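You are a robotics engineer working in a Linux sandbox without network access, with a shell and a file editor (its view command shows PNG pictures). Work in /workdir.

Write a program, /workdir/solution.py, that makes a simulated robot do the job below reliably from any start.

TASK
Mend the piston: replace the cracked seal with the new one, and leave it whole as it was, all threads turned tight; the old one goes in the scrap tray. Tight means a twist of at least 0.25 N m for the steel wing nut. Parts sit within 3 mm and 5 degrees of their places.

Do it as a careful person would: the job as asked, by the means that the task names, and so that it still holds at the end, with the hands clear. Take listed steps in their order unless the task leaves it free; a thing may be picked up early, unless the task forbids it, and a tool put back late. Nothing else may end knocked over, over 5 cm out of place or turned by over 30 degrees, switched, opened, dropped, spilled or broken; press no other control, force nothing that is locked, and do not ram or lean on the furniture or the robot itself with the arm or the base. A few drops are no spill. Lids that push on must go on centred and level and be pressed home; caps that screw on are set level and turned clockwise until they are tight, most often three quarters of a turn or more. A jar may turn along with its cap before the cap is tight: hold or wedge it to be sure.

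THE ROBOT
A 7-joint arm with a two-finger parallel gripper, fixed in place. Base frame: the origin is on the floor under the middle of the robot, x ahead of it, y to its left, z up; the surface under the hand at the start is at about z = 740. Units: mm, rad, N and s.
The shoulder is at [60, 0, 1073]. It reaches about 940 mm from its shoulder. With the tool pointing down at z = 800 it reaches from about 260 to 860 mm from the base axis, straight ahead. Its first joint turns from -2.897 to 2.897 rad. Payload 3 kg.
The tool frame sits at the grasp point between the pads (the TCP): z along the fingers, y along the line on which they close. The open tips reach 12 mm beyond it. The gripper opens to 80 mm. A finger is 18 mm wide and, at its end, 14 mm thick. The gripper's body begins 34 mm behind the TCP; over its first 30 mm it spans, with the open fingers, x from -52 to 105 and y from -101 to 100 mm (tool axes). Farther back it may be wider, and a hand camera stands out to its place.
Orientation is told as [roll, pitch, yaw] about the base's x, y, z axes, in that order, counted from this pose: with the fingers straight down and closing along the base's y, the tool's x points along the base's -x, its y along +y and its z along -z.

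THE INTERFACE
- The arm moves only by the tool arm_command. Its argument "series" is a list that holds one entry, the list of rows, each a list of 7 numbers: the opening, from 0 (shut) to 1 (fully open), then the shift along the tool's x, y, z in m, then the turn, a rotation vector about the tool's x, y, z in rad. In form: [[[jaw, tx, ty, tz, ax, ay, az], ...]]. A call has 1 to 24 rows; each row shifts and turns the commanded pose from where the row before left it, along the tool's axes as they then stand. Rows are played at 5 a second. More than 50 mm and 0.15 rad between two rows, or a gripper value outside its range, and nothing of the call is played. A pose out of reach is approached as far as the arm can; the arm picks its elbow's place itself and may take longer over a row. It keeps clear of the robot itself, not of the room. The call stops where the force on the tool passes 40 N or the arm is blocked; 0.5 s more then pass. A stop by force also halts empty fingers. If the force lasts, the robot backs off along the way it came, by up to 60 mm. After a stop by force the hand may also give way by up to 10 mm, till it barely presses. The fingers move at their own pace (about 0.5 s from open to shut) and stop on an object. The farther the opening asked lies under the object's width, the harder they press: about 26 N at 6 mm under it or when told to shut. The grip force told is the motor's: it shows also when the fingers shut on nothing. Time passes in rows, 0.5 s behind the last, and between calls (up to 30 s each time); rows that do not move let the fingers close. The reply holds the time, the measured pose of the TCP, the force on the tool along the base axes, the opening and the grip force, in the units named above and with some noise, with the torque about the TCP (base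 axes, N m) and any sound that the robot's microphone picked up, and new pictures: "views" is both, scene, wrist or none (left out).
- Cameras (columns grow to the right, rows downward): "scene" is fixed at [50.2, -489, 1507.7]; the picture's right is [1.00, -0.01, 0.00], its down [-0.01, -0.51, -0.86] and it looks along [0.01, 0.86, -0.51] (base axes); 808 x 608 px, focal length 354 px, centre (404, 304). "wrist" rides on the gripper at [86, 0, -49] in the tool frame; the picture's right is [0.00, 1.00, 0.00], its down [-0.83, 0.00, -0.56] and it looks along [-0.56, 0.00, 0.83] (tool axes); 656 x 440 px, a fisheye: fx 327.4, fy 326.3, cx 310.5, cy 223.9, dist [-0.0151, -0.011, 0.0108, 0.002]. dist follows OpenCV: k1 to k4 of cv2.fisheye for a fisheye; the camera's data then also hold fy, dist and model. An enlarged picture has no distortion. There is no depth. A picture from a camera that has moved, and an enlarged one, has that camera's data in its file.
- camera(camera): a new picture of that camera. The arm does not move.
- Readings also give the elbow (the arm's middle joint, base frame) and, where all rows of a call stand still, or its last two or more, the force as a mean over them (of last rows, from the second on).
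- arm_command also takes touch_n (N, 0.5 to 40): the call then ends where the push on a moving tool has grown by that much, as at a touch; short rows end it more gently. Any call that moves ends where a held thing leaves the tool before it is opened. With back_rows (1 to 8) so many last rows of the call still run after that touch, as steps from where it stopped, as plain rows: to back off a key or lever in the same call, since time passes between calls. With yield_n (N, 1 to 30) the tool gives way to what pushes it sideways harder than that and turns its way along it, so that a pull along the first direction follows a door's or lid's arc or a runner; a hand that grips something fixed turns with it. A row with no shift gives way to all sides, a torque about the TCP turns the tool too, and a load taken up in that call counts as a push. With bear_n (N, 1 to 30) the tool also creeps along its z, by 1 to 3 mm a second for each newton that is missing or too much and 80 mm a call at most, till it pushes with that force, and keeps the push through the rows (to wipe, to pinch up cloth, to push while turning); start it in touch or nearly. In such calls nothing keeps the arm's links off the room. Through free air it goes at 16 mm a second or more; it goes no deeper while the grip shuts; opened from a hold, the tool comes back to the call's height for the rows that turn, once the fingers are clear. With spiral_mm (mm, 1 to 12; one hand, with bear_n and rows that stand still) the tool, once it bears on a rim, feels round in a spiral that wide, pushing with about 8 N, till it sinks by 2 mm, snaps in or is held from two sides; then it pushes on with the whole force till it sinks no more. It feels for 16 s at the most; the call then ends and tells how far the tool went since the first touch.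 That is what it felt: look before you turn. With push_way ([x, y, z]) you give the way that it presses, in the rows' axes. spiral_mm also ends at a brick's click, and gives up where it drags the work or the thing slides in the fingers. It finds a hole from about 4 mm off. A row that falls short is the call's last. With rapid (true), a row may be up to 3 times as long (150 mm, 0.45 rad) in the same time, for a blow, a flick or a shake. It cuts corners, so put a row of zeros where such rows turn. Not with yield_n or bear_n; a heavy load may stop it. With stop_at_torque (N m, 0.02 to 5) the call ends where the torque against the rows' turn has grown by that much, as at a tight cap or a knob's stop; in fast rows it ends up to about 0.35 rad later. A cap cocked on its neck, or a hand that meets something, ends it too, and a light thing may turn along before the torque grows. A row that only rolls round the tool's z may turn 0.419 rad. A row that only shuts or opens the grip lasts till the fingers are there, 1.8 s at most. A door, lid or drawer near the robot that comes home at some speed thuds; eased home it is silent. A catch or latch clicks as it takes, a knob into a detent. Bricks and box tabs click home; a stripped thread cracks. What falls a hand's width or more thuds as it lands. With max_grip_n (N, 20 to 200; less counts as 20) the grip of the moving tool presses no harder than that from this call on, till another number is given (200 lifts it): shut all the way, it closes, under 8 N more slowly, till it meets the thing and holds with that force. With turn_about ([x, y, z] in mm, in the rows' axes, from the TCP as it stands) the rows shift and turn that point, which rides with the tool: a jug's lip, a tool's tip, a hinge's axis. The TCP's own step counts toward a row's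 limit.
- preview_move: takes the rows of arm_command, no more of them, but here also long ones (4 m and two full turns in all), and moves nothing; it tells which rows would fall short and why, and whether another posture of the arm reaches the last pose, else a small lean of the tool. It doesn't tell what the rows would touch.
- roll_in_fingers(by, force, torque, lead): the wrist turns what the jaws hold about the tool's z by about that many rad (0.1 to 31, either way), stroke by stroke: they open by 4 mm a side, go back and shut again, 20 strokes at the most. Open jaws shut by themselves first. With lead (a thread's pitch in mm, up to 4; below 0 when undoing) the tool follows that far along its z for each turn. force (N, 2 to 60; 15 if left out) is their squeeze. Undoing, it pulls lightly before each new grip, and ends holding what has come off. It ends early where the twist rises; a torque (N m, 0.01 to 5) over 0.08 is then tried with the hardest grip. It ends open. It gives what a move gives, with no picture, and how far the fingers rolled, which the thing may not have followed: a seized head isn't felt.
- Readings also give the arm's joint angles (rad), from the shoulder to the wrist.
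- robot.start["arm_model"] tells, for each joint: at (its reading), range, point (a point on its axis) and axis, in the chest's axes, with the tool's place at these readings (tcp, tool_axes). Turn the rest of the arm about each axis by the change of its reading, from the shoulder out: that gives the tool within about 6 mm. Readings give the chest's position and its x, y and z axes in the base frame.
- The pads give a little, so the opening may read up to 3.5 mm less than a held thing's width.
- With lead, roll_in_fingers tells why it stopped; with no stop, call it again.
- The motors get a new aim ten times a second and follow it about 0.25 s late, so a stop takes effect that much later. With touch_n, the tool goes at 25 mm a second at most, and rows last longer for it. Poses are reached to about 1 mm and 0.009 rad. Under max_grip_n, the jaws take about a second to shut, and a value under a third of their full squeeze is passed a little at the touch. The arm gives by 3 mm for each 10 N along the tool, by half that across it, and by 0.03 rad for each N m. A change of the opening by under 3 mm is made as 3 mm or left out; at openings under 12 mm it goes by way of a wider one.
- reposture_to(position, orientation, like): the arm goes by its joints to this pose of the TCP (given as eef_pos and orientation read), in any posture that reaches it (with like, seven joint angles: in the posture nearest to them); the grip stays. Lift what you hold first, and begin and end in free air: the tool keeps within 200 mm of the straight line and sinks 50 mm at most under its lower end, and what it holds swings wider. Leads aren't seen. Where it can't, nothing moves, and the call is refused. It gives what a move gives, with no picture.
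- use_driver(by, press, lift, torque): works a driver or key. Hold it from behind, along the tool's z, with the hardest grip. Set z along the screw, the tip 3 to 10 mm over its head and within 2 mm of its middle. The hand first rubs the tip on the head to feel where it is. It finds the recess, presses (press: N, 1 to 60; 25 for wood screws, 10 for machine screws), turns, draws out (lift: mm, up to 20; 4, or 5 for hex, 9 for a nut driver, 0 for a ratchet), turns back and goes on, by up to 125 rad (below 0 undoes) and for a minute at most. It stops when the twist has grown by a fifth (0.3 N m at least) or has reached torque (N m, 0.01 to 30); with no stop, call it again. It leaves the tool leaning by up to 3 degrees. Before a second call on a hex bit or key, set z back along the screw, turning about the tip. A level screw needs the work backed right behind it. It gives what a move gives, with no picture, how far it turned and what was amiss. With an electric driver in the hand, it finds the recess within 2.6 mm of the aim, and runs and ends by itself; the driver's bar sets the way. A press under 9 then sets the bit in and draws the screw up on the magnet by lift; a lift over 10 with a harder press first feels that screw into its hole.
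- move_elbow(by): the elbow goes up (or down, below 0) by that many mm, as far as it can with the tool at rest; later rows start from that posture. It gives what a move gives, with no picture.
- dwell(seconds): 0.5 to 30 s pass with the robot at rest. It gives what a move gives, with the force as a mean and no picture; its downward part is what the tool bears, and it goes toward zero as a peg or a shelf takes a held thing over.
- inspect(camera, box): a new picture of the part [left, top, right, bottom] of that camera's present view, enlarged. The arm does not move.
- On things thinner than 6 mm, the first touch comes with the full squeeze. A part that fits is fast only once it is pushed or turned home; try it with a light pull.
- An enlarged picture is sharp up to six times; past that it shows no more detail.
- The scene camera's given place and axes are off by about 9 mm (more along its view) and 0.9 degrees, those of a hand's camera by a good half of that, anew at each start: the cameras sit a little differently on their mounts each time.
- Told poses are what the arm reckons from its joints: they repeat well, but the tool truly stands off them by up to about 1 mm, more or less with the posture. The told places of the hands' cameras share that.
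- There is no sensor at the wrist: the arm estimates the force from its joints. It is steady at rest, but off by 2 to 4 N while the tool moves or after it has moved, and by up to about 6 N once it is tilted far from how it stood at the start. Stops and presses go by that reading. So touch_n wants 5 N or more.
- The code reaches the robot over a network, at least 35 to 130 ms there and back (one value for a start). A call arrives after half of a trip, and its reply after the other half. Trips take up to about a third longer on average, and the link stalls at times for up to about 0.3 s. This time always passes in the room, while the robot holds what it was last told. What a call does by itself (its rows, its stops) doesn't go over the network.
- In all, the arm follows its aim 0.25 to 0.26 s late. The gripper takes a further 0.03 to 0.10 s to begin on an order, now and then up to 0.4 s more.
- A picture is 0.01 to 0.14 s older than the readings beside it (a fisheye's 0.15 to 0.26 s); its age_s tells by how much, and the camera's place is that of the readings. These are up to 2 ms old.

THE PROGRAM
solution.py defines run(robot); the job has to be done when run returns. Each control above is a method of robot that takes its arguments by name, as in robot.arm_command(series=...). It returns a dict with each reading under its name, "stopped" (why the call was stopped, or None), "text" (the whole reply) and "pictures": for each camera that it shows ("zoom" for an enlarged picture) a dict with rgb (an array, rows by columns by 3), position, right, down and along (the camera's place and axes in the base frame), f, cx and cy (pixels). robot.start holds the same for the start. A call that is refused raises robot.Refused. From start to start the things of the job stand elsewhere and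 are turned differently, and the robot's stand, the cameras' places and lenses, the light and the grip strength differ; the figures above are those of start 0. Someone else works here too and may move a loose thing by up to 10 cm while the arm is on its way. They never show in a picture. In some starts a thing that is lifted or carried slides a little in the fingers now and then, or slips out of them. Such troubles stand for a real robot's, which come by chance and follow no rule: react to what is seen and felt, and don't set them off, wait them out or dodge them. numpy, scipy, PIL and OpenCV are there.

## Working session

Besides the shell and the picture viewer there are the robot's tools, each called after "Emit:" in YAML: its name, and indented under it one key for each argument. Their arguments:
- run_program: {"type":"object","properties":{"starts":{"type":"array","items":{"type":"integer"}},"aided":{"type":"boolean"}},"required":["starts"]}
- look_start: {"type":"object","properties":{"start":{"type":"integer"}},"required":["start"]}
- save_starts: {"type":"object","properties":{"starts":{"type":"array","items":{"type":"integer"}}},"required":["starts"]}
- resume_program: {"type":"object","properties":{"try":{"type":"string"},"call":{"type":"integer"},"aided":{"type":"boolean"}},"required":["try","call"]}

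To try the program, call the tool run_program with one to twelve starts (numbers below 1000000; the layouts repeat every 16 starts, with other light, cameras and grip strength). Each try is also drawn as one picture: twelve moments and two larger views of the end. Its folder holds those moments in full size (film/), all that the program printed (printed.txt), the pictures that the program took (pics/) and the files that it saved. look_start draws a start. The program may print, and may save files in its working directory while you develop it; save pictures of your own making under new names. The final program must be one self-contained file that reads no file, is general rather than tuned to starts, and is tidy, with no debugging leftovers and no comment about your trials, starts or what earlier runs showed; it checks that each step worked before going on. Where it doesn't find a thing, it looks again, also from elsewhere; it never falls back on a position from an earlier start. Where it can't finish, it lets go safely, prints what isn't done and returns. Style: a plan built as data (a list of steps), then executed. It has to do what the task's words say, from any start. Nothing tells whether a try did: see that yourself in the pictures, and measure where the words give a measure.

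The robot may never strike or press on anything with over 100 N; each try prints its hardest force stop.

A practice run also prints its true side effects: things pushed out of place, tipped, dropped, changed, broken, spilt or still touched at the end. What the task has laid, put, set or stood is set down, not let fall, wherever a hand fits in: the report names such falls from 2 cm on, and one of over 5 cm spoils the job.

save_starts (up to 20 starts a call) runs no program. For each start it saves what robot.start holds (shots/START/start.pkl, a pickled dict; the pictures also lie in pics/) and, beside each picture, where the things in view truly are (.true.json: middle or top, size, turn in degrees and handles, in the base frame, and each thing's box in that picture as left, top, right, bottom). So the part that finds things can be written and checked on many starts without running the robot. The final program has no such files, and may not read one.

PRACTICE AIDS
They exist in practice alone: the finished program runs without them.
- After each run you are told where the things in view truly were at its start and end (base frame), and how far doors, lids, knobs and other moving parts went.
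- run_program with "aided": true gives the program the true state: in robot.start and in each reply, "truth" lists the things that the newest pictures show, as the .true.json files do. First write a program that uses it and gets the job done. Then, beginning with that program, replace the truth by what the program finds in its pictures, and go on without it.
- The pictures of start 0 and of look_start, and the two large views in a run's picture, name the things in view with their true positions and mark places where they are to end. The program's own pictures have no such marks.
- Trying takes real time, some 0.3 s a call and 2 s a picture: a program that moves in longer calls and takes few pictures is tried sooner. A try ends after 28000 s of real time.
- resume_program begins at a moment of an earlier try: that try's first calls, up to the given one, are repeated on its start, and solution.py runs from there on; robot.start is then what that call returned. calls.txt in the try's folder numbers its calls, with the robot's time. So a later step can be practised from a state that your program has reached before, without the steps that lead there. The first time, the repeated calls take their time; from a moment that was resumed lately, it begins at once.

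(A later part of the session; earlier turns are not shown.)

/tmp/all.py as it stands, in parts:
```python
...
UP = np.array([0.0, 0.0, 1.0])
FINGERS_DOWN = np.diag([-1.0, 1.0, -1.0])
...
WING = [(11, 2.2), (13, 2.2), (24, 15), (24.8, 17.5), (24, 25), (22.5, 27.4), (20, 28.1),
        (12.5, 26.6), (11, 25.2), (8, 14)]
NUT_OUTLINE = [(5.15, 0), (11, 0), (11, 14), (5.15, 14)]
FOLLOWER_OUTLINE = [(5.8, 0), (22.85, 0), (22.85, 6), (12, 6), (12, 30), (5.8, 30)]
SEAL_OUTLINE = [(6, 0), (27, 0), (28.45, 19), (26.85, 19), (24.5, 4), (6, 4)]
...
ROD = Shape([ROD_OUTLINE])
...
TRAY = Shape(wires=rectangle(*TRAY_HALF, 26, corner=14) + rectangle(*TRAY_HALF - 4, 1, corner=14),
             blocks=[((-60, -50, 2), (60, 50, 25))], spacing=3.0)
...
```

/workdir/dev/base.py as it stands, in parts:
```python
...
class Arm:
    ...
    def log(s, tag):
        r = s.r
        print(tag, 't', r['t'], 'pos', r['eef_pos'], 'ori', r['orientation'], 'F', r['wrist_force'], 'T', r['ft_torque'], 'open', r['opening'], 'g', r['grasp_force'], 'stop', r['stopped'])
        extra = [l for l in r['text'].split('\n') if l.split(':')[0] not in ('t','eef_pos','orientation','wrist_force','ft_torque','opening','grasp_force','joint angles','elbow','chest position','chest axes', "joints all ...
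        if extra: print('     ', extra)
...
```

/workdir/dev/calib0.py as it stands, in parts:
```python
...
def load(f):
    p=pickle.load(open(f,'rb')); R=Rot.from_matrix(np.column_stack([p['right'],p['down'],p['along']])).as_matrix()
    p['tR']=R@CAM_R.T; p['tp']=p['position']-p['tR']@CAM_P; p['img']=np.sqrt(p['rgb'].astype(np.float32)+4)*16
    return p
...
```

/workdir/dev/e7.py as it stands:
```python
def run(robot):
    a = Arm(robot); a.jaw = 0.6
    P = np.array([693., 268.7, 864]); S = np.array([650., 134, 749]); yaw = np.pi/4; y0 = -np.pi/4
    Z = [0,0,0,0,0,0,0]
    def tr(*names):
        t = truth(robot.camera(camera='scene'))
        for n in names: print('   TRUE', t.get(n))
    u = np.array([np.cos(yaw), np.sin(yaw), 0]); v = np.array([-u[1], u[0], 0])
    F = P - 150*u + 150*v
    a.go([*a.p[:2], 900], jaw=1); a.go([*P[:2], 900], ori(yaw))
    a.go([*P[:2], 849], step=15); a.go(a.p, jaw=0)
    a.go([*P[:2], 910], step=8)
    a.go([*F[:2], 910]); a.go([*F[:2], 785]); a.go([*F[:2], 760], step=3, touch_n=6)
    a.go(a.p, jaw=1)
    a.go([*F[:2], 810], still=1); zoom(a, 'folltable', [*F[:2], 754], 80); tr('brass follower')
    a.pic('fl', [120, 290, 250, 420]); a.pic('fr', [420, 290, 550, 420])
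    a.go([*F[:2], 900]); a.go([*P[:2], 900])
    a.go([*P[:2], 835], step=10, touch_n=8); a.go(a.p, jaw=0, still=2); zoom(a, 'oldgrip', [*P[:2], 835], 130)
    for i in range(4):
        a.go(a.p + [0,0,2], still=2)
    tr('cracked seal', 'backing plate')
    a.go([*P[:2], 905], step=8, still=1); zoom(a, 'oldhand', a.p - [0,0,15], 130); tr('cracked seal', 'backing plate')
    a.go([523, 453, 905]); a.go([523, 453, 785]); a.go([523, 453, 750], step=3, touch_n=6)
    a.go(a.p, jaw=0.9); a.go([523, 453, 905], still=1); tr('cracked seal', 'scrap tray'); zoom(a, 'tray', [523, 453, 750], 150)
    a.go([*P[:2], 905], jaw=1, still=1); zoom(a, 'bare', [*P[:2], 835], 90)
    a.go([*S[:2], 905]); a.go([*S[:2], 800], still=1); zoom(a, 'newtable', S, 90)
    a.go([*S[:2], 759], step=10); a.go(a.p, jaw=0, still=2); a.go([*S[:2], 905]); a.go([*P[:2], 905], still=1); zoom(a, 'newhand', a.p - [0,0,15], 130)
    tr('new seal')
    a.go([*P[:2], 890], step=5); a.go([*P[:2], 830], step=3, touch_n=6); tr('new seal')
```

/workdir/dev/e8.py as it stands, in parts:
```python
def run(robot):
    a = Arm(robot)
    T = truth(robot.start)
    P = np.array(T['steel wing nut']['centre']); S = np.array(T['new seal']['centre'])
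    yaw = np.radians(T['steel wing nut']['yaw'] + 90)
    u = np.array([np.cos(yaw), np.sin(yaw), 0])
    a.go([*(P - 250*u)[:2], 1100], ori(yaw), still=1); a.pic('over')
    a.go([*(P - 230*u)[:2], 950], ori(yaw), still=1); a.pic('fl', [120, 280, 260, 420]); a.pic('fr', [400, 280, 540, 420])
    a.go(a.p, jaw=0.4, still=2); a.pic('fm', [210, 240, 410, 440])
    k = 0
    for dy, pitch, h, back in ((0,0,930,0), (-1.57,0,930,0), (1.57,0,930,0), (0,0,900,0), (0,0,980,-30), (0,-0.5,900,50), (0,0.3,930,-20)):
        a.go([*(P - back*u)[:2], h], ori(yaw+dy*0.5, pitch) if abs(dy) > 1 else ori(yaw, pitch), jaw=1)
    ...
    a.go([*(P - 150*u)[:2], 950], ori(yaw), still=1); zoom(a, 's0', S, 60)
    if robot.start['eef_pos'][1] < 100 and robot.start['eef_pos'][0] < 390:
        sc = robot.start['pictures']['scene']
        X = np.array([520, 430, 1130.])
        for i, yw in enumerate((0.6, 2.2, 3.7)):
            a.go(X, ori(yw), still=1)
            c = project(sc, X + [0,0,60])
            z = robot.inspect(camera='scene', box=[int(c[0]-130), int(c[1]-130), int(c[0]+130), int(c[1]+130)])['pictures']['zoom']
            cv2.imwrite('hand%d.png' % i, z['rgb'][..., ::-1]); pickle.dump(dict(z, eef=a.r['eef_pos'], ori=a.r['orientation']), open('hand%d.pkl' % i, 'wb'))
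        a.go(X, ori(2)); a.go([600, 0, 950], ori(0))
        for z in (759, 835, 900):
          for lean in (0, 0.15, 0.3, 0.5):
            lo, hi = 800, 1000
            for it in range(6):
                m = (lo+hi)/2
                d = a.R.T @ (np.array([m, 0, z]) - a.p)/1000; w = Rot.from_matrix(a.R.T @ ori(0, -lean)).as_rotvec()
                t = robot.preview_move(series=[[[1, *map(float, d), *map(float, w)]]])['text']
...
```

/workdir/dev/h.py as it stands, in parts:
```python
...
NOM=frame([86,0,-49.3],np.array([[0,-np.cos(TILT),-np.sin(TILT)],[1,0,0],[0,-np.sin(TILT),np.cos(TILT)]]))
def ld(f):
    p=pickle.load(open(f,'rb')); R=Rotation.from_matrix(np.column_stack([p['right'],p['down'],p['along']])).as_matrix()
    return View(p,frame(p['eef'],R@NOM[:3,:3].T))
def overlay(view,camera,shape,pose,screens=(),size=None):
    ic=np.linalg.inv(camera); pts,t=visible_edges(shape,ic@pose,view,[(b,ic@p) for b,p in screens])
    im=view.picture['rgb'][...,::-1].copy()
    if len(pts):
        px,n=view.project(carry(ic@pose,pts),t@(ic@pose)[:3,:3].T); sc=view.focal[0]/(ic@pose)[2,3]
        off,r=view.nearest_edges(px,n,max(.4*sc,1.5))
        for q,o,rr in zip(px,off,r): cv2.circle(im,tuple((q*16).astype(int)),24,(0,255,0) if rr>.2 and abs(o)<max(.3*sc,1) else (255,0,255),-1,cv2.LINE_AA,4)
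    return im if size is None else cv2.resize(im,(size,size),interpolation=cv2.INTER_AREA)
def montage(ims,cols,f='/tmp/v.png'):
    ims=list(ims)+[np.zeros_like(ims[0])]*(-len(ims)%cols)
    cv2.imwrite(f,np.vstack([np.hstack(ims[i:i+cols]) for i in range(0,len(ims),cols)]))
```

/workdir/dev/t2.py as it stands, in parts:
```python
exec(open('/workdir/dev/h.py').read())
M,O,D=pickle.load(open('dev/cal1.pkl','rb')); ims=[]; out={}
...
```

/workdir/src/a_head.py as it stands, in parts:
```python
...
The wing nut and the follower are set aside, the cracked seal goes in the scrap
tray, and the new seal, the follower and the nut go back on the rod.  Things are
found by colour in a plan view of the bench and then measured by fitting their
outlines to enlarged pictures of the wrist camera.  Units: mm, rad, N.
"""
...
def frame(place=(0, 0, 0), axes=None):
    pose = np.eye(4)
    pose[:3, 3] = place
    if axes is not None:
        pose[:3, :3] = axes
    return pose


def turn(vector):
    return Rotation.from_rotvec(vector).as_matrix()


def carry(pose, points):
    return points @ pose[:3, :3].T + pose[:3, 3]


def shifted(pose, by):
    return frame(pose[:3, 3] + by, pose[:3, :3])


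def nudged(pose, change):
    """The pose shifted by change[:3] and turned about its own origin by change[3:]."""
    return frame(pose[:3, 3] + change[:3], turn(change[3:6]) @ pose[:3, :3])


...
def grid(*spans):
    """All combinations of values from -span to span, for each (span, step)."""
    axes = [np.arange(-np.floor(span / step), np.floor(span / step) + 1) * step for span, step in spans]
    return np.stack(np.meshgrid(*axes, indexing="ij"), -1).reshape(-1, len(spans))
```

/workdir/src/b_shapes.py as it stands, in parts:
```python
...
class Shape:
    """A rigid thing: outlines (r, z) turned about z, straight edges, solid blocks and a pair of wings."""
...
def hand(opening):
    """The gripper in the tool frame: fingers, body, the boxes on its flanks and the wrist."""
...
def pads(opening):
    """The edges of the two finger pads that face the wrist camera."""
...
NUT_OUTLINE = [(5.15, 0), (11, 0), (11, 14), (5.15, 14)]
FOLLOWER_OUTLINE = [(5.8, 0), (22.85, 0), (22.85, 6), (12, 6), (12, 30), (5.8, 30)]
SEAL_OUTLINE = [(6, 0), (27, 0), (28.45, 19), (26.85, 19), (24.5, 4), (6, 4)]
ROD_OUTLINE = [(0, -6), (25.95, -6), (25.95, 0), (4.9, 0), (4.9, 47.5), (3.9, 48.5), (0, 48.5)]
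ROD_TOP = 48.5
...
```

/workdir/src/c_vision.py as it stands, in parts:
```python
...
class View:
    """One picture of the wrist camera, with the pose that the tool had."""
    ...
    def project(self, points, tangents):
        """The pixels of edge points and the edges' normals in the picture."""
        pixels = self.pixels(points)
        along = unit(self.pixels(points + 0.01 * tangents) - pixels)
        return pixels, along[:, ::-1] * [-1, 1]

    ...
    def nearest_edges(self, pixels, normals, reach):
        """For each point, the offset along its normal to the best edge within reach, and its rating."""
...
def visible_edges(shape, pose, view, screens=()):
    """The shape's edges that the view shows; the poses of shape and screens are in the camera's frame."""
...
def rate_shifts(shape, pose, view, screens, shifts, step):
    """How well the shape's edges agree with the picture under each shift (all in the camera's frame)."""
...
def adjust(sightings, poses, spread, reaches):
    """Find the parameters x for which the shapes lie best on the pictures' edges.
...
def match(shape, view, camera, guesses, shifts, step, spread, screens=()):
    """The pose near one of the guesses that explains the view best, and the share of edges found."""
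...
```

View /workdir/start0/pics/000_scene.png

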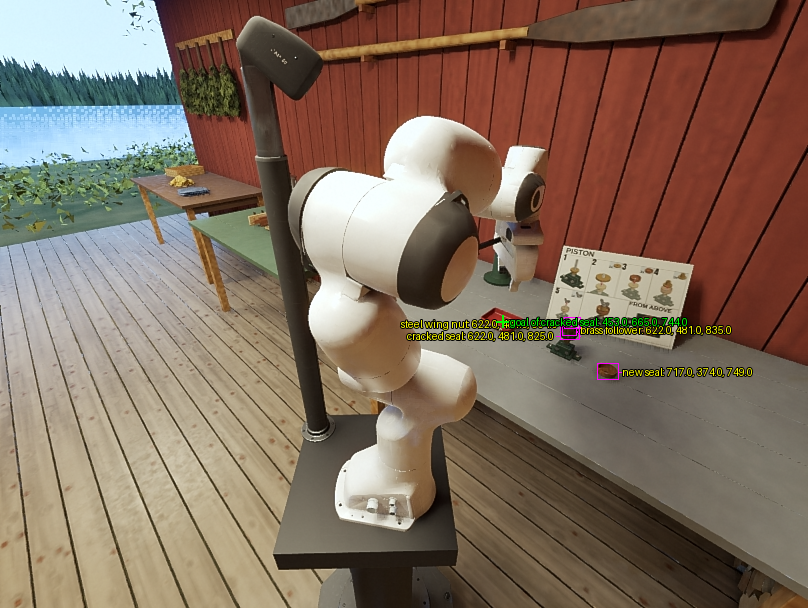

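View /workdir/start0/pics/000_wrist.png

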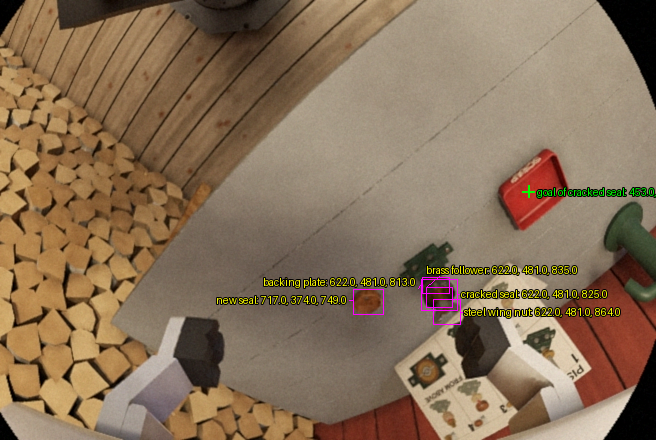

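```bash
cd /workdir; cat > dev/m1.py <<'E'
exec(open('/workdir/dev/h.py').read())
ims=[]
for s in range(16):
    st=pickle.load(open(f'shots/{s}/start.pkl','rb'))
    T={}
    for c in ('scene','wrist'):
        for t in json.load(open(f'shots/{s}/pics/000_{c}.true.json'))['things']: T[t['name']]=t
    g=lambda n:(T[n].get('centre') or T[n].get('top'))[:2] if n in T else None
    print(s,st['eef_pos'],st['orientation'],'P',g('steel wing nut'),T['steel wing nut']['yaw'],'S',g('new seal'),'T',g('scrap tray'),T.get('scrap tray',{}).get('yaw'))
    im=st['pictures']['wrist']['rgb'][...,::-1].copy(); im=cv2.resize(im,(492,330),interpolation=cv2.INTER_AREA); cv2.putText(im,str(s),(5,25),0,.8,(255,255,0),2); ims.append(im)
montage(ims,4)
E
python3 dev/m1.py
```

```text
0 [310.7, 272.1, 1135.8] [-0.002, 0.0, 0.0] P [622.0, 481.0] -45.0 S [717.0, 374.0] T [453.0, 665.0] -45.0
1 [384.8, 91.9, 1124.9] [0.003, -0.004, -0.004] P [622.0, 410.0] -45.0 S [522.0, 312.0] T [452.0, 594.0] -45.0
2 [417.8, 265.2, 1105.2] [0.0, 0.0, 0.0] P [693.0, 269.0] -45.0 S [650.0, 134.0] T [523.0, 453.0] -45.0
3 [304.0, 470.3, 1086.1] [0.0, 0.0, 0.0] P [693.0, 339.0] -45.0 S [567.0, 188.0] T [523.0, 523.0] -45.0
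4 [372.1, 418.3, 1066.7] [0.0, 0.0, 0.0] P [658.0, 445.0] -45.0 S [759.0, 230.0] T [488.0, 629.0] -45.0
5 [199.6, 350.9, 1093.0] [0.0, 0.0, 0.0] P [587.0, 375.0] -45.0 S [548.0, 178.0] T [417.0, 559.0] -45.0
6 [478.4, -4.9, 1077.9] [0.0, 0.0, 0.0] P [693.0, 269.0] -45.0 S [846.0, 131.0] T [523.0, 453.0] -45.0
7 [385.3, 38.8, 1151.8] [0.0, 0.002, 0.003] P [658.0, 375.0] -45.0 S [623.0, 171.0] T [488.0, 559.0] -45.0
8 [145.3, 462.6, 1117.3] [0.0, 0.0, 0.0] P [728.0, 375.0] -45.0 S [635.0, 181.0] T [559.0, 559.0] -45.0
9 [409.4, -61.4, 1110.4] [0.0, 0.0, 0.0] P [693.0, 410.0] -45.0 S [765.0, 201.0] T [523.0, 594.0] -45.0
10 [424.5, 204.5, 1140.8] [0.0, 0.002, 0.0] P [658.0, 304.0] -45.0 S [597.0, 223.0] T [488.0, 488.0] -45.0
11 [437.2, -286.6, 1128.2] [0.0, 0.0, -0.002] P [680.0, -100.0] -90.0 S [491.0, -164.0] T [690.0, 150.0] -90.0
12 [273.5, 488.4, 1152.8] [0.0, 0.0, 0.0] P [658.0, 304.0] -45.0 S [811.0, 248.0] T [634.0, 185.0] -106.0
13 [400.3, 189.0, 1135.4] [0.0, 0.0, -0.002] P [780.0, -200.0] -90.0 S [849.0, -250.0] T [790.0, 50.0] -90.0
14 [433.2, 307.0, 1075.9] [0.0, 0.0, 0.0] P [658.0, 445.0] -45.0 S [708.0, 152.0] T [488.0, 629.0] -45.0
15 [439.0, 50.1, 1055.5] [0.0, 0.0, 0.0] P [693.0, 339.0] -45.0 S [836.0, 238.0] T [523.0, 523.0] -45.0
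```

View /tmp/v.png

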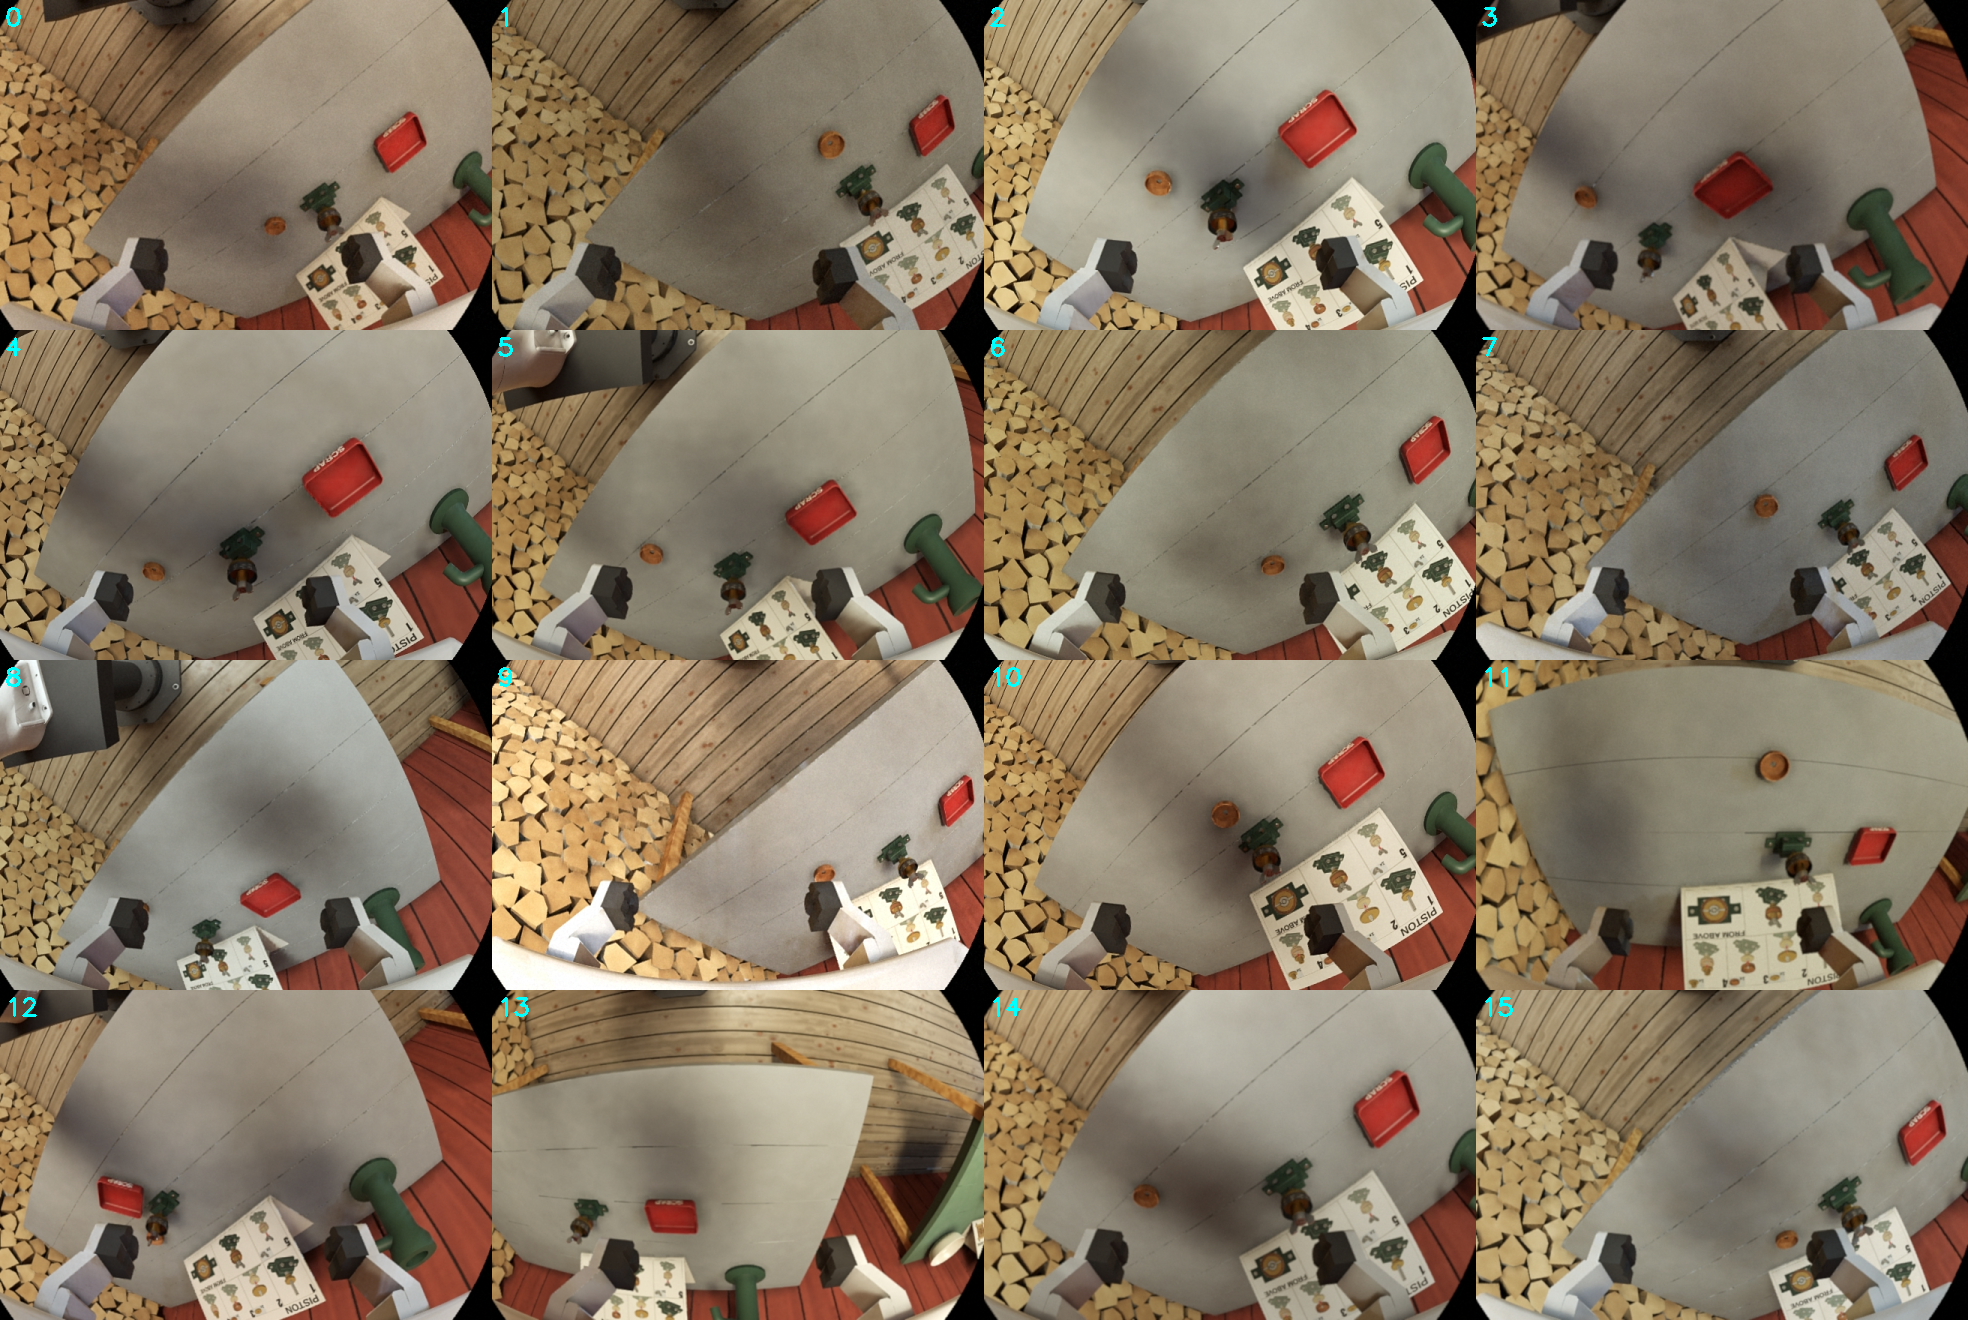

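```bash
cd /workdir; cat > dev/t3.py <<'E'
exec(open('/workdir/dev/h.py').read())
F=[ld(f'runs/009_start2/{n}.pkl') for n in ('fl','fr')]; P=pads(80)
sh=grid((16,1),(16,1),(16,1))
r=sum(rate_shifts(P,np.linalg.inv(NOM),v,[],sh,1.0) for v in F); m0=np.linalg.inv(shifted(np.linalg.inv(NOM),sh[r.argmax()]))
x,f=adjust([(P,v,[]) for v in F],lambda x:[np.linalg.inv(m0)@nudged(np.eye(4),x)]*2,[3,3,3,.015,.015,.015],(1.5,1,.6,.4))
m=np.linalg.inv(np.linalg.inv(m0)@nudged(np.eye(4),x)); print(m,f)
NUT=Shape([NUT_OUTLINE],wing=WING); FOL=Shape([FOLLOWER_OUTLINE]); SEAL=Shape([SEAL_OUTLINE])
ims=[]
def T(v,n):
    t=v.picture['truth']
    if t is None: return None
    if isinstance(t,dict): t=t['things']
    for x in t:
        if x['name']==n: return x
for f,shape,name,op in (('009_start2/folltable',FOL,'brass follower',80),('009_start2/newtable',SEAL,'new seal',80),('009_start2/newhand',SEAL,'new seal',56),('009_start2/oldhand',SEAL,'cracked seal',56),('009_start2/bare',ROD,'backing plate',80),('009_start2/tray',TRAY,'scrap tray',72),('005_start2/nuthandz',NUT,'steel wing nut',21),('005_start2/nuttablez',NUT,'steel wing nut',80),('005_start2/follhandz',FOL,'brass follower',24)):
    v=ld(f'runs/{f}.pkl'); t=T(v,name); print(f,v.tool[:3,3],t)
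    if name=='scrap tray': g=frame([523,453,740],turn(-np.pi/4*UP))
    else: g=frame([*t['centre'][:2],t['foot_top_z'][1 if name=='backing plate' else 0]],turn(np.radians(t['yaw'])*UP))
    p,q=match(shape,v,v.tool@m,[g],grid((3,1),(3,1),(0,1)),1.0,[3,3,.3,0,0,.2],[(hand(op),v.tool)])
    print('   ',p[:3,3]-g[:3,3],q)
    ims.append(overlay(v,v.tool@m,shape,p,[(hand(op),v.tool)]))
montage(ims,3)
E
python3 dev/t3.py
```

```text
[[ -0.01  -0.82  -0.57  83.05]
 [  1.    -0.01  -0.01  -3.88]
 [  0.    -0.57   0.82 -47.76]
 [  0.     0.     0.     1.  ]] [0.96 0.95]
009_start2/folltable [481.3 269.9 810.2] {'name': 'brass follower', 'centre': [480.0, 269.0, 755.0], 'size': [46.0, 43.0, 30.0], 'yaw': -45.0, 'tilt': 0, 'foot_top_z': [740.0, 770.0]}
    [ 0.53 -0.1  -0.41] 0.9382239382239382
009_start2/newtable [650.7 135.9 799.1] {'name': 'new seal', 'centre': [650.0, 134.0, 749.0], 'size': [57.0, 57.0, 19.0], 'yaw': -143.0, 'tilt': 0, 'foot_top_z': [740.0, 759.0]}
    [ 0.54 -0.58 -0.2 ] 0.6965174129353234
009_start2/newhand [693.4 269.7 903.8] {'name': 'new seal', 'centre': [693.0, 269.0, 895.0], 'size': [57.0, 57.0, 19.0], 'yaw': -143.0, 'tilt': 0, 'foot_top_z': [886.0, 905.0]}
    [-0.06  0.08 -0.33] 0.6099476439790575
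009_start2/oldhand [693.8 270.2 904.3] {'name': 'cracked seal', 'centre': [693.0, 270.0, 896.0], 'size': [57.0, 57.0, 19.0], 'yaw': -44.0, 'tilt': 0, 'foot_top_z': [886.0, 905.0]}
    [ 0.11 -0.57 -0.1 ] 0.5900783289817232
009_start2/bare [693.9 269.7 903.9] {'name': 'backing plate', 'centre': [693.0, 269.0, 813.0], 'size': [52.0, 49.0, 6.0], 'yaw': -45.0, 'tilt': 0, 'foot_top_z': [810.0, 816.0]}
    [ 0.19 -0.31 -0.48] 0.9185185185185185
009_start2/tray [523.  454.1 905.2] {'name': 'scrap tray', 'top': [523.0, 453.0, 744.0], 'size': [120.0, 100.0], 'yaw': -45.0}
    [ 0.69 -0.5   0.45] 0.9673202614379085
005_start2/nuthandz [692.4 269.  893.4] {'name': 'steel wing nut', 'centre': [692.0, 269.0, 894.0], 'size': [50.0, 22.0, 28.0], 'yaw': 123.0, 'tilt': 1, 'foot_top_z': [880.0, 909.0]}
    [ 0.66 -0.09 -0.51] 0.7682926829268293
005_start2/nuttablez [544.4 204.9 800.7] {'name': 'steel wing nut', 'centre': [545.0, 205.0, 754.0], 'size': [50.0, 22.0, 28.0], 'yaw': 33.0, 'tilt': 0, 'foot_top_z': [740.0, 768.0]}
    [-0.37 -0.1  -0.09] 0.8917525773195877
005_start2/follhandz [693.  268.  909.6] {'name': 'brass follower', 'centre': [693.0, 268.0, 895.0], 'size': [46.0, 43.0, 30.0], 'yaw': -45.0, 'tilt': 0, 'foot_top_z': [880.0, 910.0]}
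    [0.24 0.15 0.03] 0.8783783783783784
```

View /tmp/v.png

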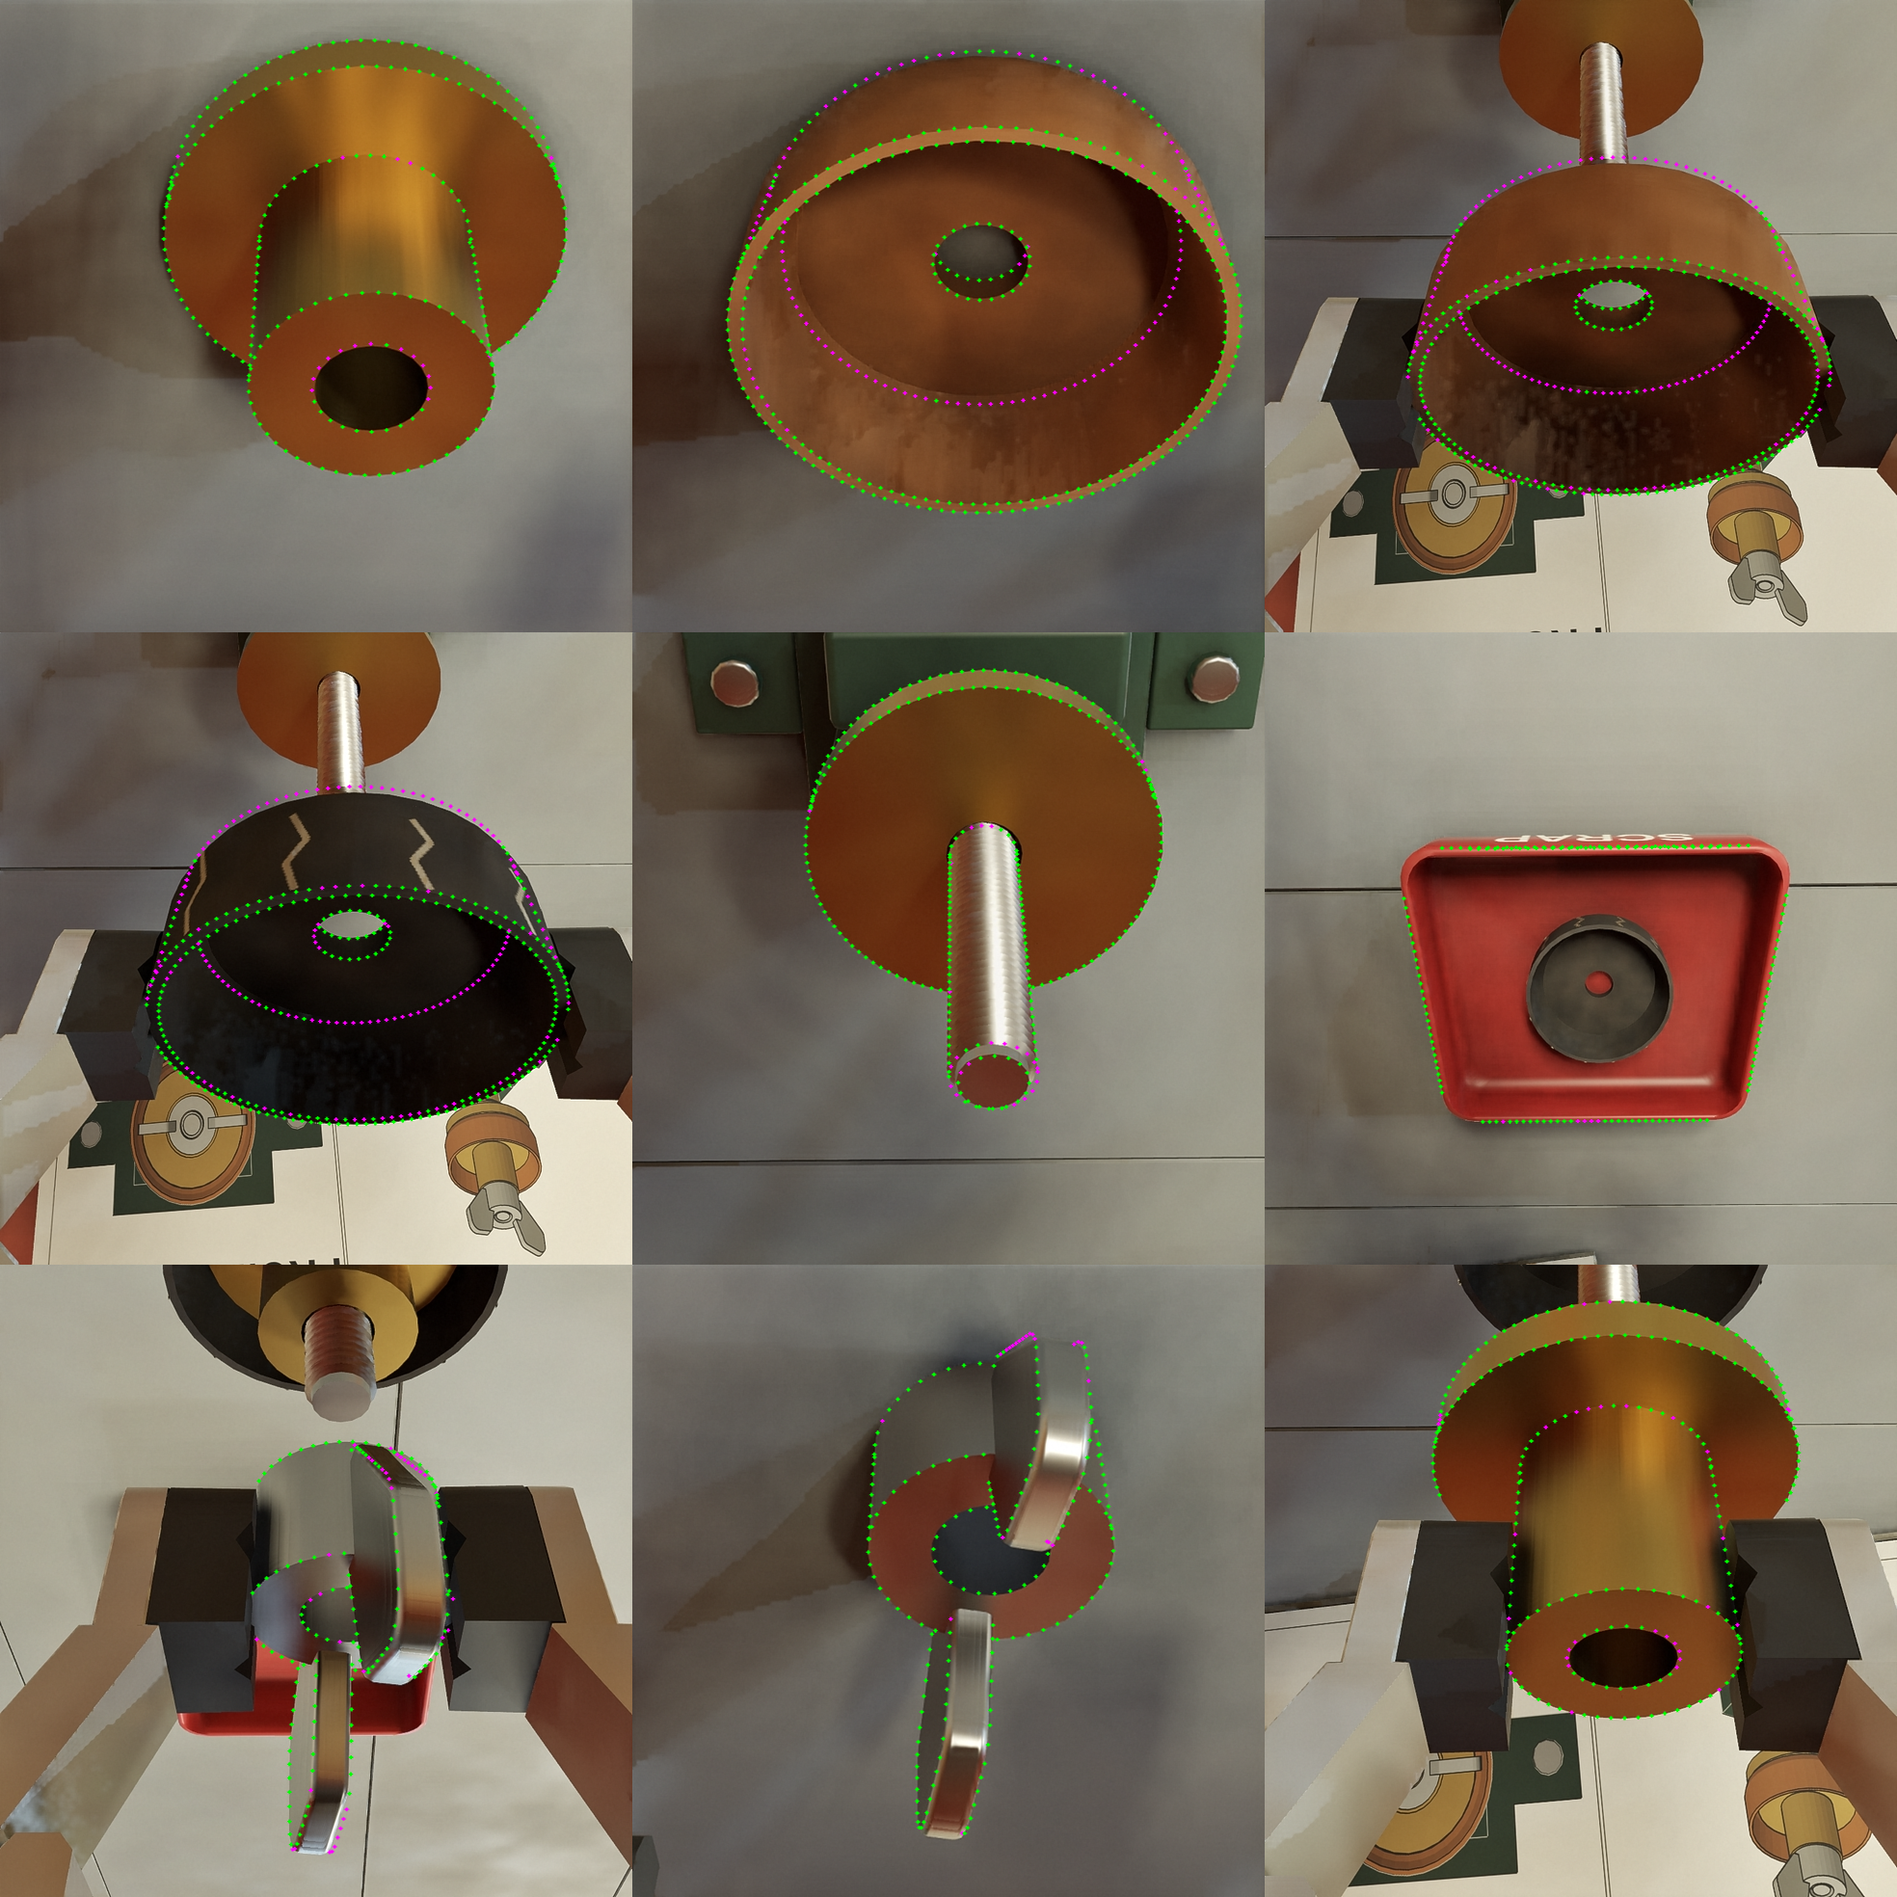

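```bash
cd /workdir; cat > dev/t4.py <<'E'
exec(open('/workdir/dev/t3.py').read().split("for f,shape")[0])
def fit(make,p0,cases,names):
    data=[]
    for f,name,op in cases:
        v=ld(f'runs/{f}.pkl'); t=T(v,name)
        g=frame([*t['centre'][:2],t['foot_top_z'][1 if name=='backing plate' else 0]],turn(np.radians(t['yaw'])*UP)); data.append([v,g,op])
    p=np.array(p0,float)
    for it in range(4):
        for d in data: d[1],q=match(make(p),d[0],d[0].tool@m,[d[1]],grid((0,1),(0,1),(0,1)),.6,[1,1,.5,0,0,0],[(hand(d[2]),d[0].tool)])
        def score(p):
            s=[]
            for v,g,op in data:
                ic=np.linalg.inv(v.tool@m); pts,t=visible_edges(make(p),ic@g,v,[(hand(op),ic@v.tool)])
                px,n=v.project(carry(ic@g,pts),t@(ic@g)[:3,:3].T); sc=v.focal[0]/(ic@g)[2,3]
                off,r=v.nearest_edges(px,n,.6*sc); s.append(np.mean(r*np.exp(-(off/sc/.15)**2)))
            return np.mean(s)
        for k in range(len(p)):
            ds=np.arange(-1.2,1.21,.1) if it==0 else np.arange(-.2,.21,.05)
            p[k]+=ds[np.argmax([score(p+d*np.eye(len(p))[k]) for d in ds])]
        print(dict(zip(names,p.round(2))),score(p),[d[1][:3,3] for d in data])
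fit(lambda p:Shape([[(p[0],0),(p[1],0),(p[2],19),(p[3],19),(p[4],p[5]),(p[0],p[5])]]),[5.8,26,28.45,26.85,23.7,4],[('009_start2/newtable','new seal',80),('009_start2/newhand','new seal',56),('009_start2/oldhand','cracked seal',56)],'hole base rim rimin floor fz'.split())
fit(lambda p:Shape([[(p[0],0),(p[1],0),(p[1],p[2]),(p[3],p[2]),(p[3],30),(p[0],30)]]),[5.5,22.85,6,12],[('009_start2/folltable','brass follower',80),('005_start2/follhandz','brass follower',24)],'hole fl flz sl'.split())
fit(lambda p:Shape([[(0,-6),(25.95,-6),(25.95,0),(p[0],0),(p[0],p[1]),(p[2],p[3]),(0,p[3])]]),[4.9,47.5,3.9,48.5],[('009_start2/bare','backing plate',80)],'r z0 r1 z1'.split())
E
python3 dev/t4.py
cat > dev/t5.py <<'E'
exec(open('/workdir/dev/h.py').read())
for s in range(16):
    st=pickle.load(open(f'shots/{s}/start.pkl','rb')); p=st['pictures']['wrist']
    tool=frame(st['eef_pos'],Rotation.from_euler('xyz',st['orientation']).as_matrix()@FINGERS_DOWN)
    m=np.linalg.inv(tool)@frame(p['position'],np.column_stack([p['right'],p['down'],p['along']]))
    print(s,m[:3,3],Rotation.from_matrix(m[:3,:3]@NOM[:3,:3].T).as_rotvec()*1000)
print(st.keys(),p.keys())
E
python3 dev/t5.py; cat runs/009_start2/calls.txt | head -20
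```

```text
[[ -0.01  -0.82  -0.57  83.05]
 [  1.    -0.01  -0.01  -3.88]
 [  0.    -0.57   0.82 -47.76]
 [  0.     0.     0.     1.  ]] [0.96 0.95]
{'hole': np.float64(5.8), 'base': np.float64(26.0), 'rim': np.float64(28.45), 'rimin': np.float64(26.85), 'floor': np.float64(22.9), 'fz': np.float64(4.0)} 0.4547537445979711 [array([650.53, 133.4 , 739.81]), array([692.92, 269.05, 885.69]), array([693.04, 269.39, 885.95])]
{'hole': np.float64(5.75), 'base': np.float64(25.95), 'rim': np.float64(28.4), 'rimin': np.float64(26.85), 'floor': np.float64(22.85), 'fz': np.float64(4.0)} 0.46421144446573176 [array([650.53, 133.41, 739.8 ]), array([692.92, 269.06, 885.67]), array([693.01, 269.38, 885.97])]
{'hole': np.float64(5.75), 'base': np.float64(25.95), 'rim': np.float64(28.4), 'rimin': np.float64(26.85), 'floor': np.float64(22.85), 'fz': np.float64(4.0)} 0.46838993179448446 [array([650.48, 133.34, 739.9 ]), array([692.87, 269.  , 885.73]), array([692.97, 269.34, 886.01])]
{'hole': np.float64(5.75), 'base': np.float64(25.95), 'rim': np.float64(28.4), 'rimin': np.float64(26.85), 'floor': np.float64(22.85), 'fz': np.float64(4.0)} 0.4682145697883242 [array([650.48, 133.34, 739.9 ]), array([692.87, 269.  , 885.73]), array([692.97, 269.34, 886.02])]
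{'hole': np.float64(5.5), 'fl': np.float64(22.85), 'flz': np.float64(5.9), 'sl': np.float64(12.0)} 0.6634580447324256 [array([480.52, 268.88, 739.63]), array([693.24, 268.12, 880.06])]
{'hole': np.float64(5.5), 'fl': np.float64(22.85), 'flz': np.float64(5.9), 'sl': np.float64(12.0)} 0.6709375779533127 [array([480.55, 268.91, 739.59]), array([693.27, 268.16, 880.04])]
{'hole': np.float64(5.5), 'fl': np.float64(22.85), 'flz': np.float64(5.9), 'sl': np.float64(12.0)} 0.670909769742756 [array([480.55, 268.91, 739.59]), array([693.27, 268.16, 880.04])]
{'hole': np.float64(5.5), 'fl': np.float64(22.85), 'flz': np.float64(5.9), 'sl': np.float64(12.0)} 0.6708975730722606 [array([480.55, 268.91, 739.59]), array([693.27, 268.16, 880.04])]
{'r': np.float64(4.8), 'z0': np.float64(47.7), 'r1': np.float64(3.9), 'z1': np.float64(48.4)} 0.49099892014493685 [array([693.22, 268.73, 815.43])]
{'r': np.float64(4.75), 'z0': np.float64(47.55), 'r1': np.float64(3.9), 'z1': np.float64(48.35)} 0.5365693039436717 [array([693.19, 268.76, 815.43])]
{'r': np.float64(4.75), 'z0': np.float64(47.5), 'r1': np.float64(3.85), 'z1': np.float64(48.3)} 0.5710245569352983 [array([693.15, 268.78, 815.47])]
{'r': np.float64(4.7), 'z0': np.float64(47.5), 'r1': np.float64(3.85), 'z1': np.float64(48.3)} 0.5729800264884356 [array([693.14, 268.77, 815.51])]
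0 [ 86.4  -0.2 -49.4] [-0.27 -0.75  0.6 ]
1 [ 85.3    0.11 -49.44] [-0.88  1.04 -1.59]
2 [ 85.1  -0.2 -49.3] [-0.13 -0.08 -0.11]
3 [ 86.    0.4 -49.3] [0.27 0.56 0.89]
4 [ 85.6   0.5 -49.1] [-1.35 -0.3   0.99]
5 [ 86.3   1.  -49.4] [1.42 1.06 0.01]
6 [ 86.2  -0.5 -49.4] [-0.11  0.56 -1.41]
7 [ 85.5   -0.34 -49.53] [-0.1  -0.09  1.33]
8 [ 85.2  -0.9 -49.4] [ 0.32 -0.17  0.21]
9 [ 85.5   0.7 -49.2] [ 0.33  0.47 -0.71]
10 [ 85.5   -0.4  -49.03] [ 1.22 -0.58  0.16]
11 [ 86.4    0.43 -49.2 ] [-0.48 -0.3  -0.23]
12 [ 85.3   0.4 -49.5] [-1.81 -0.53 -0.56]
13 [ 86.6   -0.67 -49.6 ] [-1.76  0.64 -1.22]
14 [ 86.9   0.  -49.3] [ 0.73  0.42 -0.24]
15 [ 85.6   0.4 -49.7] [-0.47  0.47  0.3 ]
dict_keys(['stopped', 'text', 't', 'eef_pos', 'orientation', 'wrist_force', 'ft_torque', 'opening', 'grasp_force', 'joint angles', 'elbow', 'chest position', 'chest axes', 'pictures', 'arm_model']) dict_keys(['position', 'right', 'down', 'along', 'f', 'cx', 'cy', 'fy', 'dist', 'model', 'age_s', 'rgb'])
1 2.6 s arm_command
2 4.6 s arm_command
3 4.8 s camera
4 4.9 s inspect
5 6.6 s arm_command
6 6.7 s camera
7 6.9 s inspect
8 11.4 s arm_command
9 11.5 s camera
10 13.4 s arm_command
11 15.6 s arm_command
12 16.9 s arm_command
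13 18.5 s arm_command
14 23.0 s arm_command
15 23.1 s camera
16 25.0 s arm_command
17 27.2 s arm_command
18 28.5 s arm_command
19 30.1 s arm_command
20 34.5 s arm_command
```

```bash
cd /workdir; python3 - <<'E'
s=open('src/b_shapes.py').read()
s=s.replace("[(5.8, 0), (22.85, 0), (22.85, 6), (12, 6), (12, 30), (5.8, 30)]","[(5.5, 0), (22.85, 0), (22.85, 6), (12, 6), (12, 30), (5.5, 30)]")
s=s.replace("[(6, 0), (27, 0), (28.45, 19), (26.85, 19), (24.5, 4), (6, 4)]","[(5.75, 0), (25.95, 0), (28.4, 19), (26.85, 19), (22.85, 4), (5.75, 4)]")
s=s.replace("(4.9, 0), (4.9, 47.5), (3.9, 48.5), (0, 48.5)]","(4.8, 0), (4.8, 47.5), (3.9, 48.3), (0, 48.3)]")
open('src/b_shapes.py','w').write(s)
E
cat > dev/t6.py <<'E'
exec(open('/workdir/dev/h.py').read())
def startview(s):
    st=pickle.load(open(f'shots/{s}/start.pkl','rb')); p=st['pictures']['wrist']
    return View(p,frame(st['eef_pos'],Rotation.from_euler('xyz',st['orientation']).as_matrix()@FINGERS_DOWN))
def truth(s):
    T={}
    for c in ('scene','wrist'):
        for t in json.load(open(f'shots/{s}/pics/000_{c}.true.json'))['things']: T[t['name']]=t
    return T
if __name__=='__main__' and len(sys.argv)>1:
  ims=[]
  for s in (0,2,7,9,11,14):
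    v=startview(s); rgb=v.picture['rgb']
    t=np.log(cv2.medianBlur(rgb,5).astype(np.float32)+12)
    g=cv2.morphologyEx(t,cv2.MORPH_GRADIENT,np.ones((3,3))).max(-1)
    n,l,st,_=cv2.connectedComponentsWithStats(cv2.erode((g<.08).astype(np.uint8),np.ones((3,3))))
    k=1+st[1:,4].argmax(); med=np.median(t[l==k],0); d=t-med
    print(s,np.exp(med)-12,np.percentile(g[l==k],[50,90,99]),np.percentile(d[l==k].mean(1),[1,50,99]),np.percentile(d[l==k][:,0]-d[l==k][:,2],[.1,1,99,99.9]),np.percentile(d[l==k][:,0]-d[l==k][:,1],[.1,1,99,99.9]))
    ims+=[cv2.cvtColor(np.clip(g*1200,0,255).astype(np.uint8),8),np.clip(128+300*(d-d.mean(-1,keepdims=True)),0,255).astype(np.uint8)[...,::-1],cv2.cvtColor(np.clip(128+200*d.mean(-1),0,255).astype(np.uint8),8)]
  montage([cv2.resize(i,(492,330),interpolation=cv2.INTER_AREA) for i in ims],3)
E
python3 dev/t6.py 1
```

```text
0 [155. 141. 122.] [0.02 0.03 0.05] [-0.4   0.    0.14] [-0.03 -0.02  0.07  0.14] [-0.02 -0.02  0.05  0.07]
2 [166. 162. 146.] [0.01 0.02 0.05] [-0.48  0.    0.13] [-0.05 -0.04  0.1   0.14] [-0.02 -0.01  0.05  0.07]
7 [119. 117. 108.] [0.02 0.03 0.06] [-0.31  0.    0.11] [-0.06 -0.05  0.07  0.11] [-0.03 -0.02  0.04  0.06]
9 [187. 177. 164.] [0.01 0.03 0.06] [-0.31  0.    0.06] [-0.04 -0.04  0.12  0.16] [-0.03 -0.02  0.05  0.08]
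11 [139. 134. 114.] [0.01 0.03 0.06] [-0.4   0.    0.16] [-0.05 -0.04  0.14  0.2 ] [-0.03 -0.02  0.06  0.07]
14 [146. 141. 127.] [0.01 0.03 0.05] [-0.73  0.    0.27] [-0.05 -0.04  0.15  0.18] [-0.02 -0.02  0.12  0.13]
```

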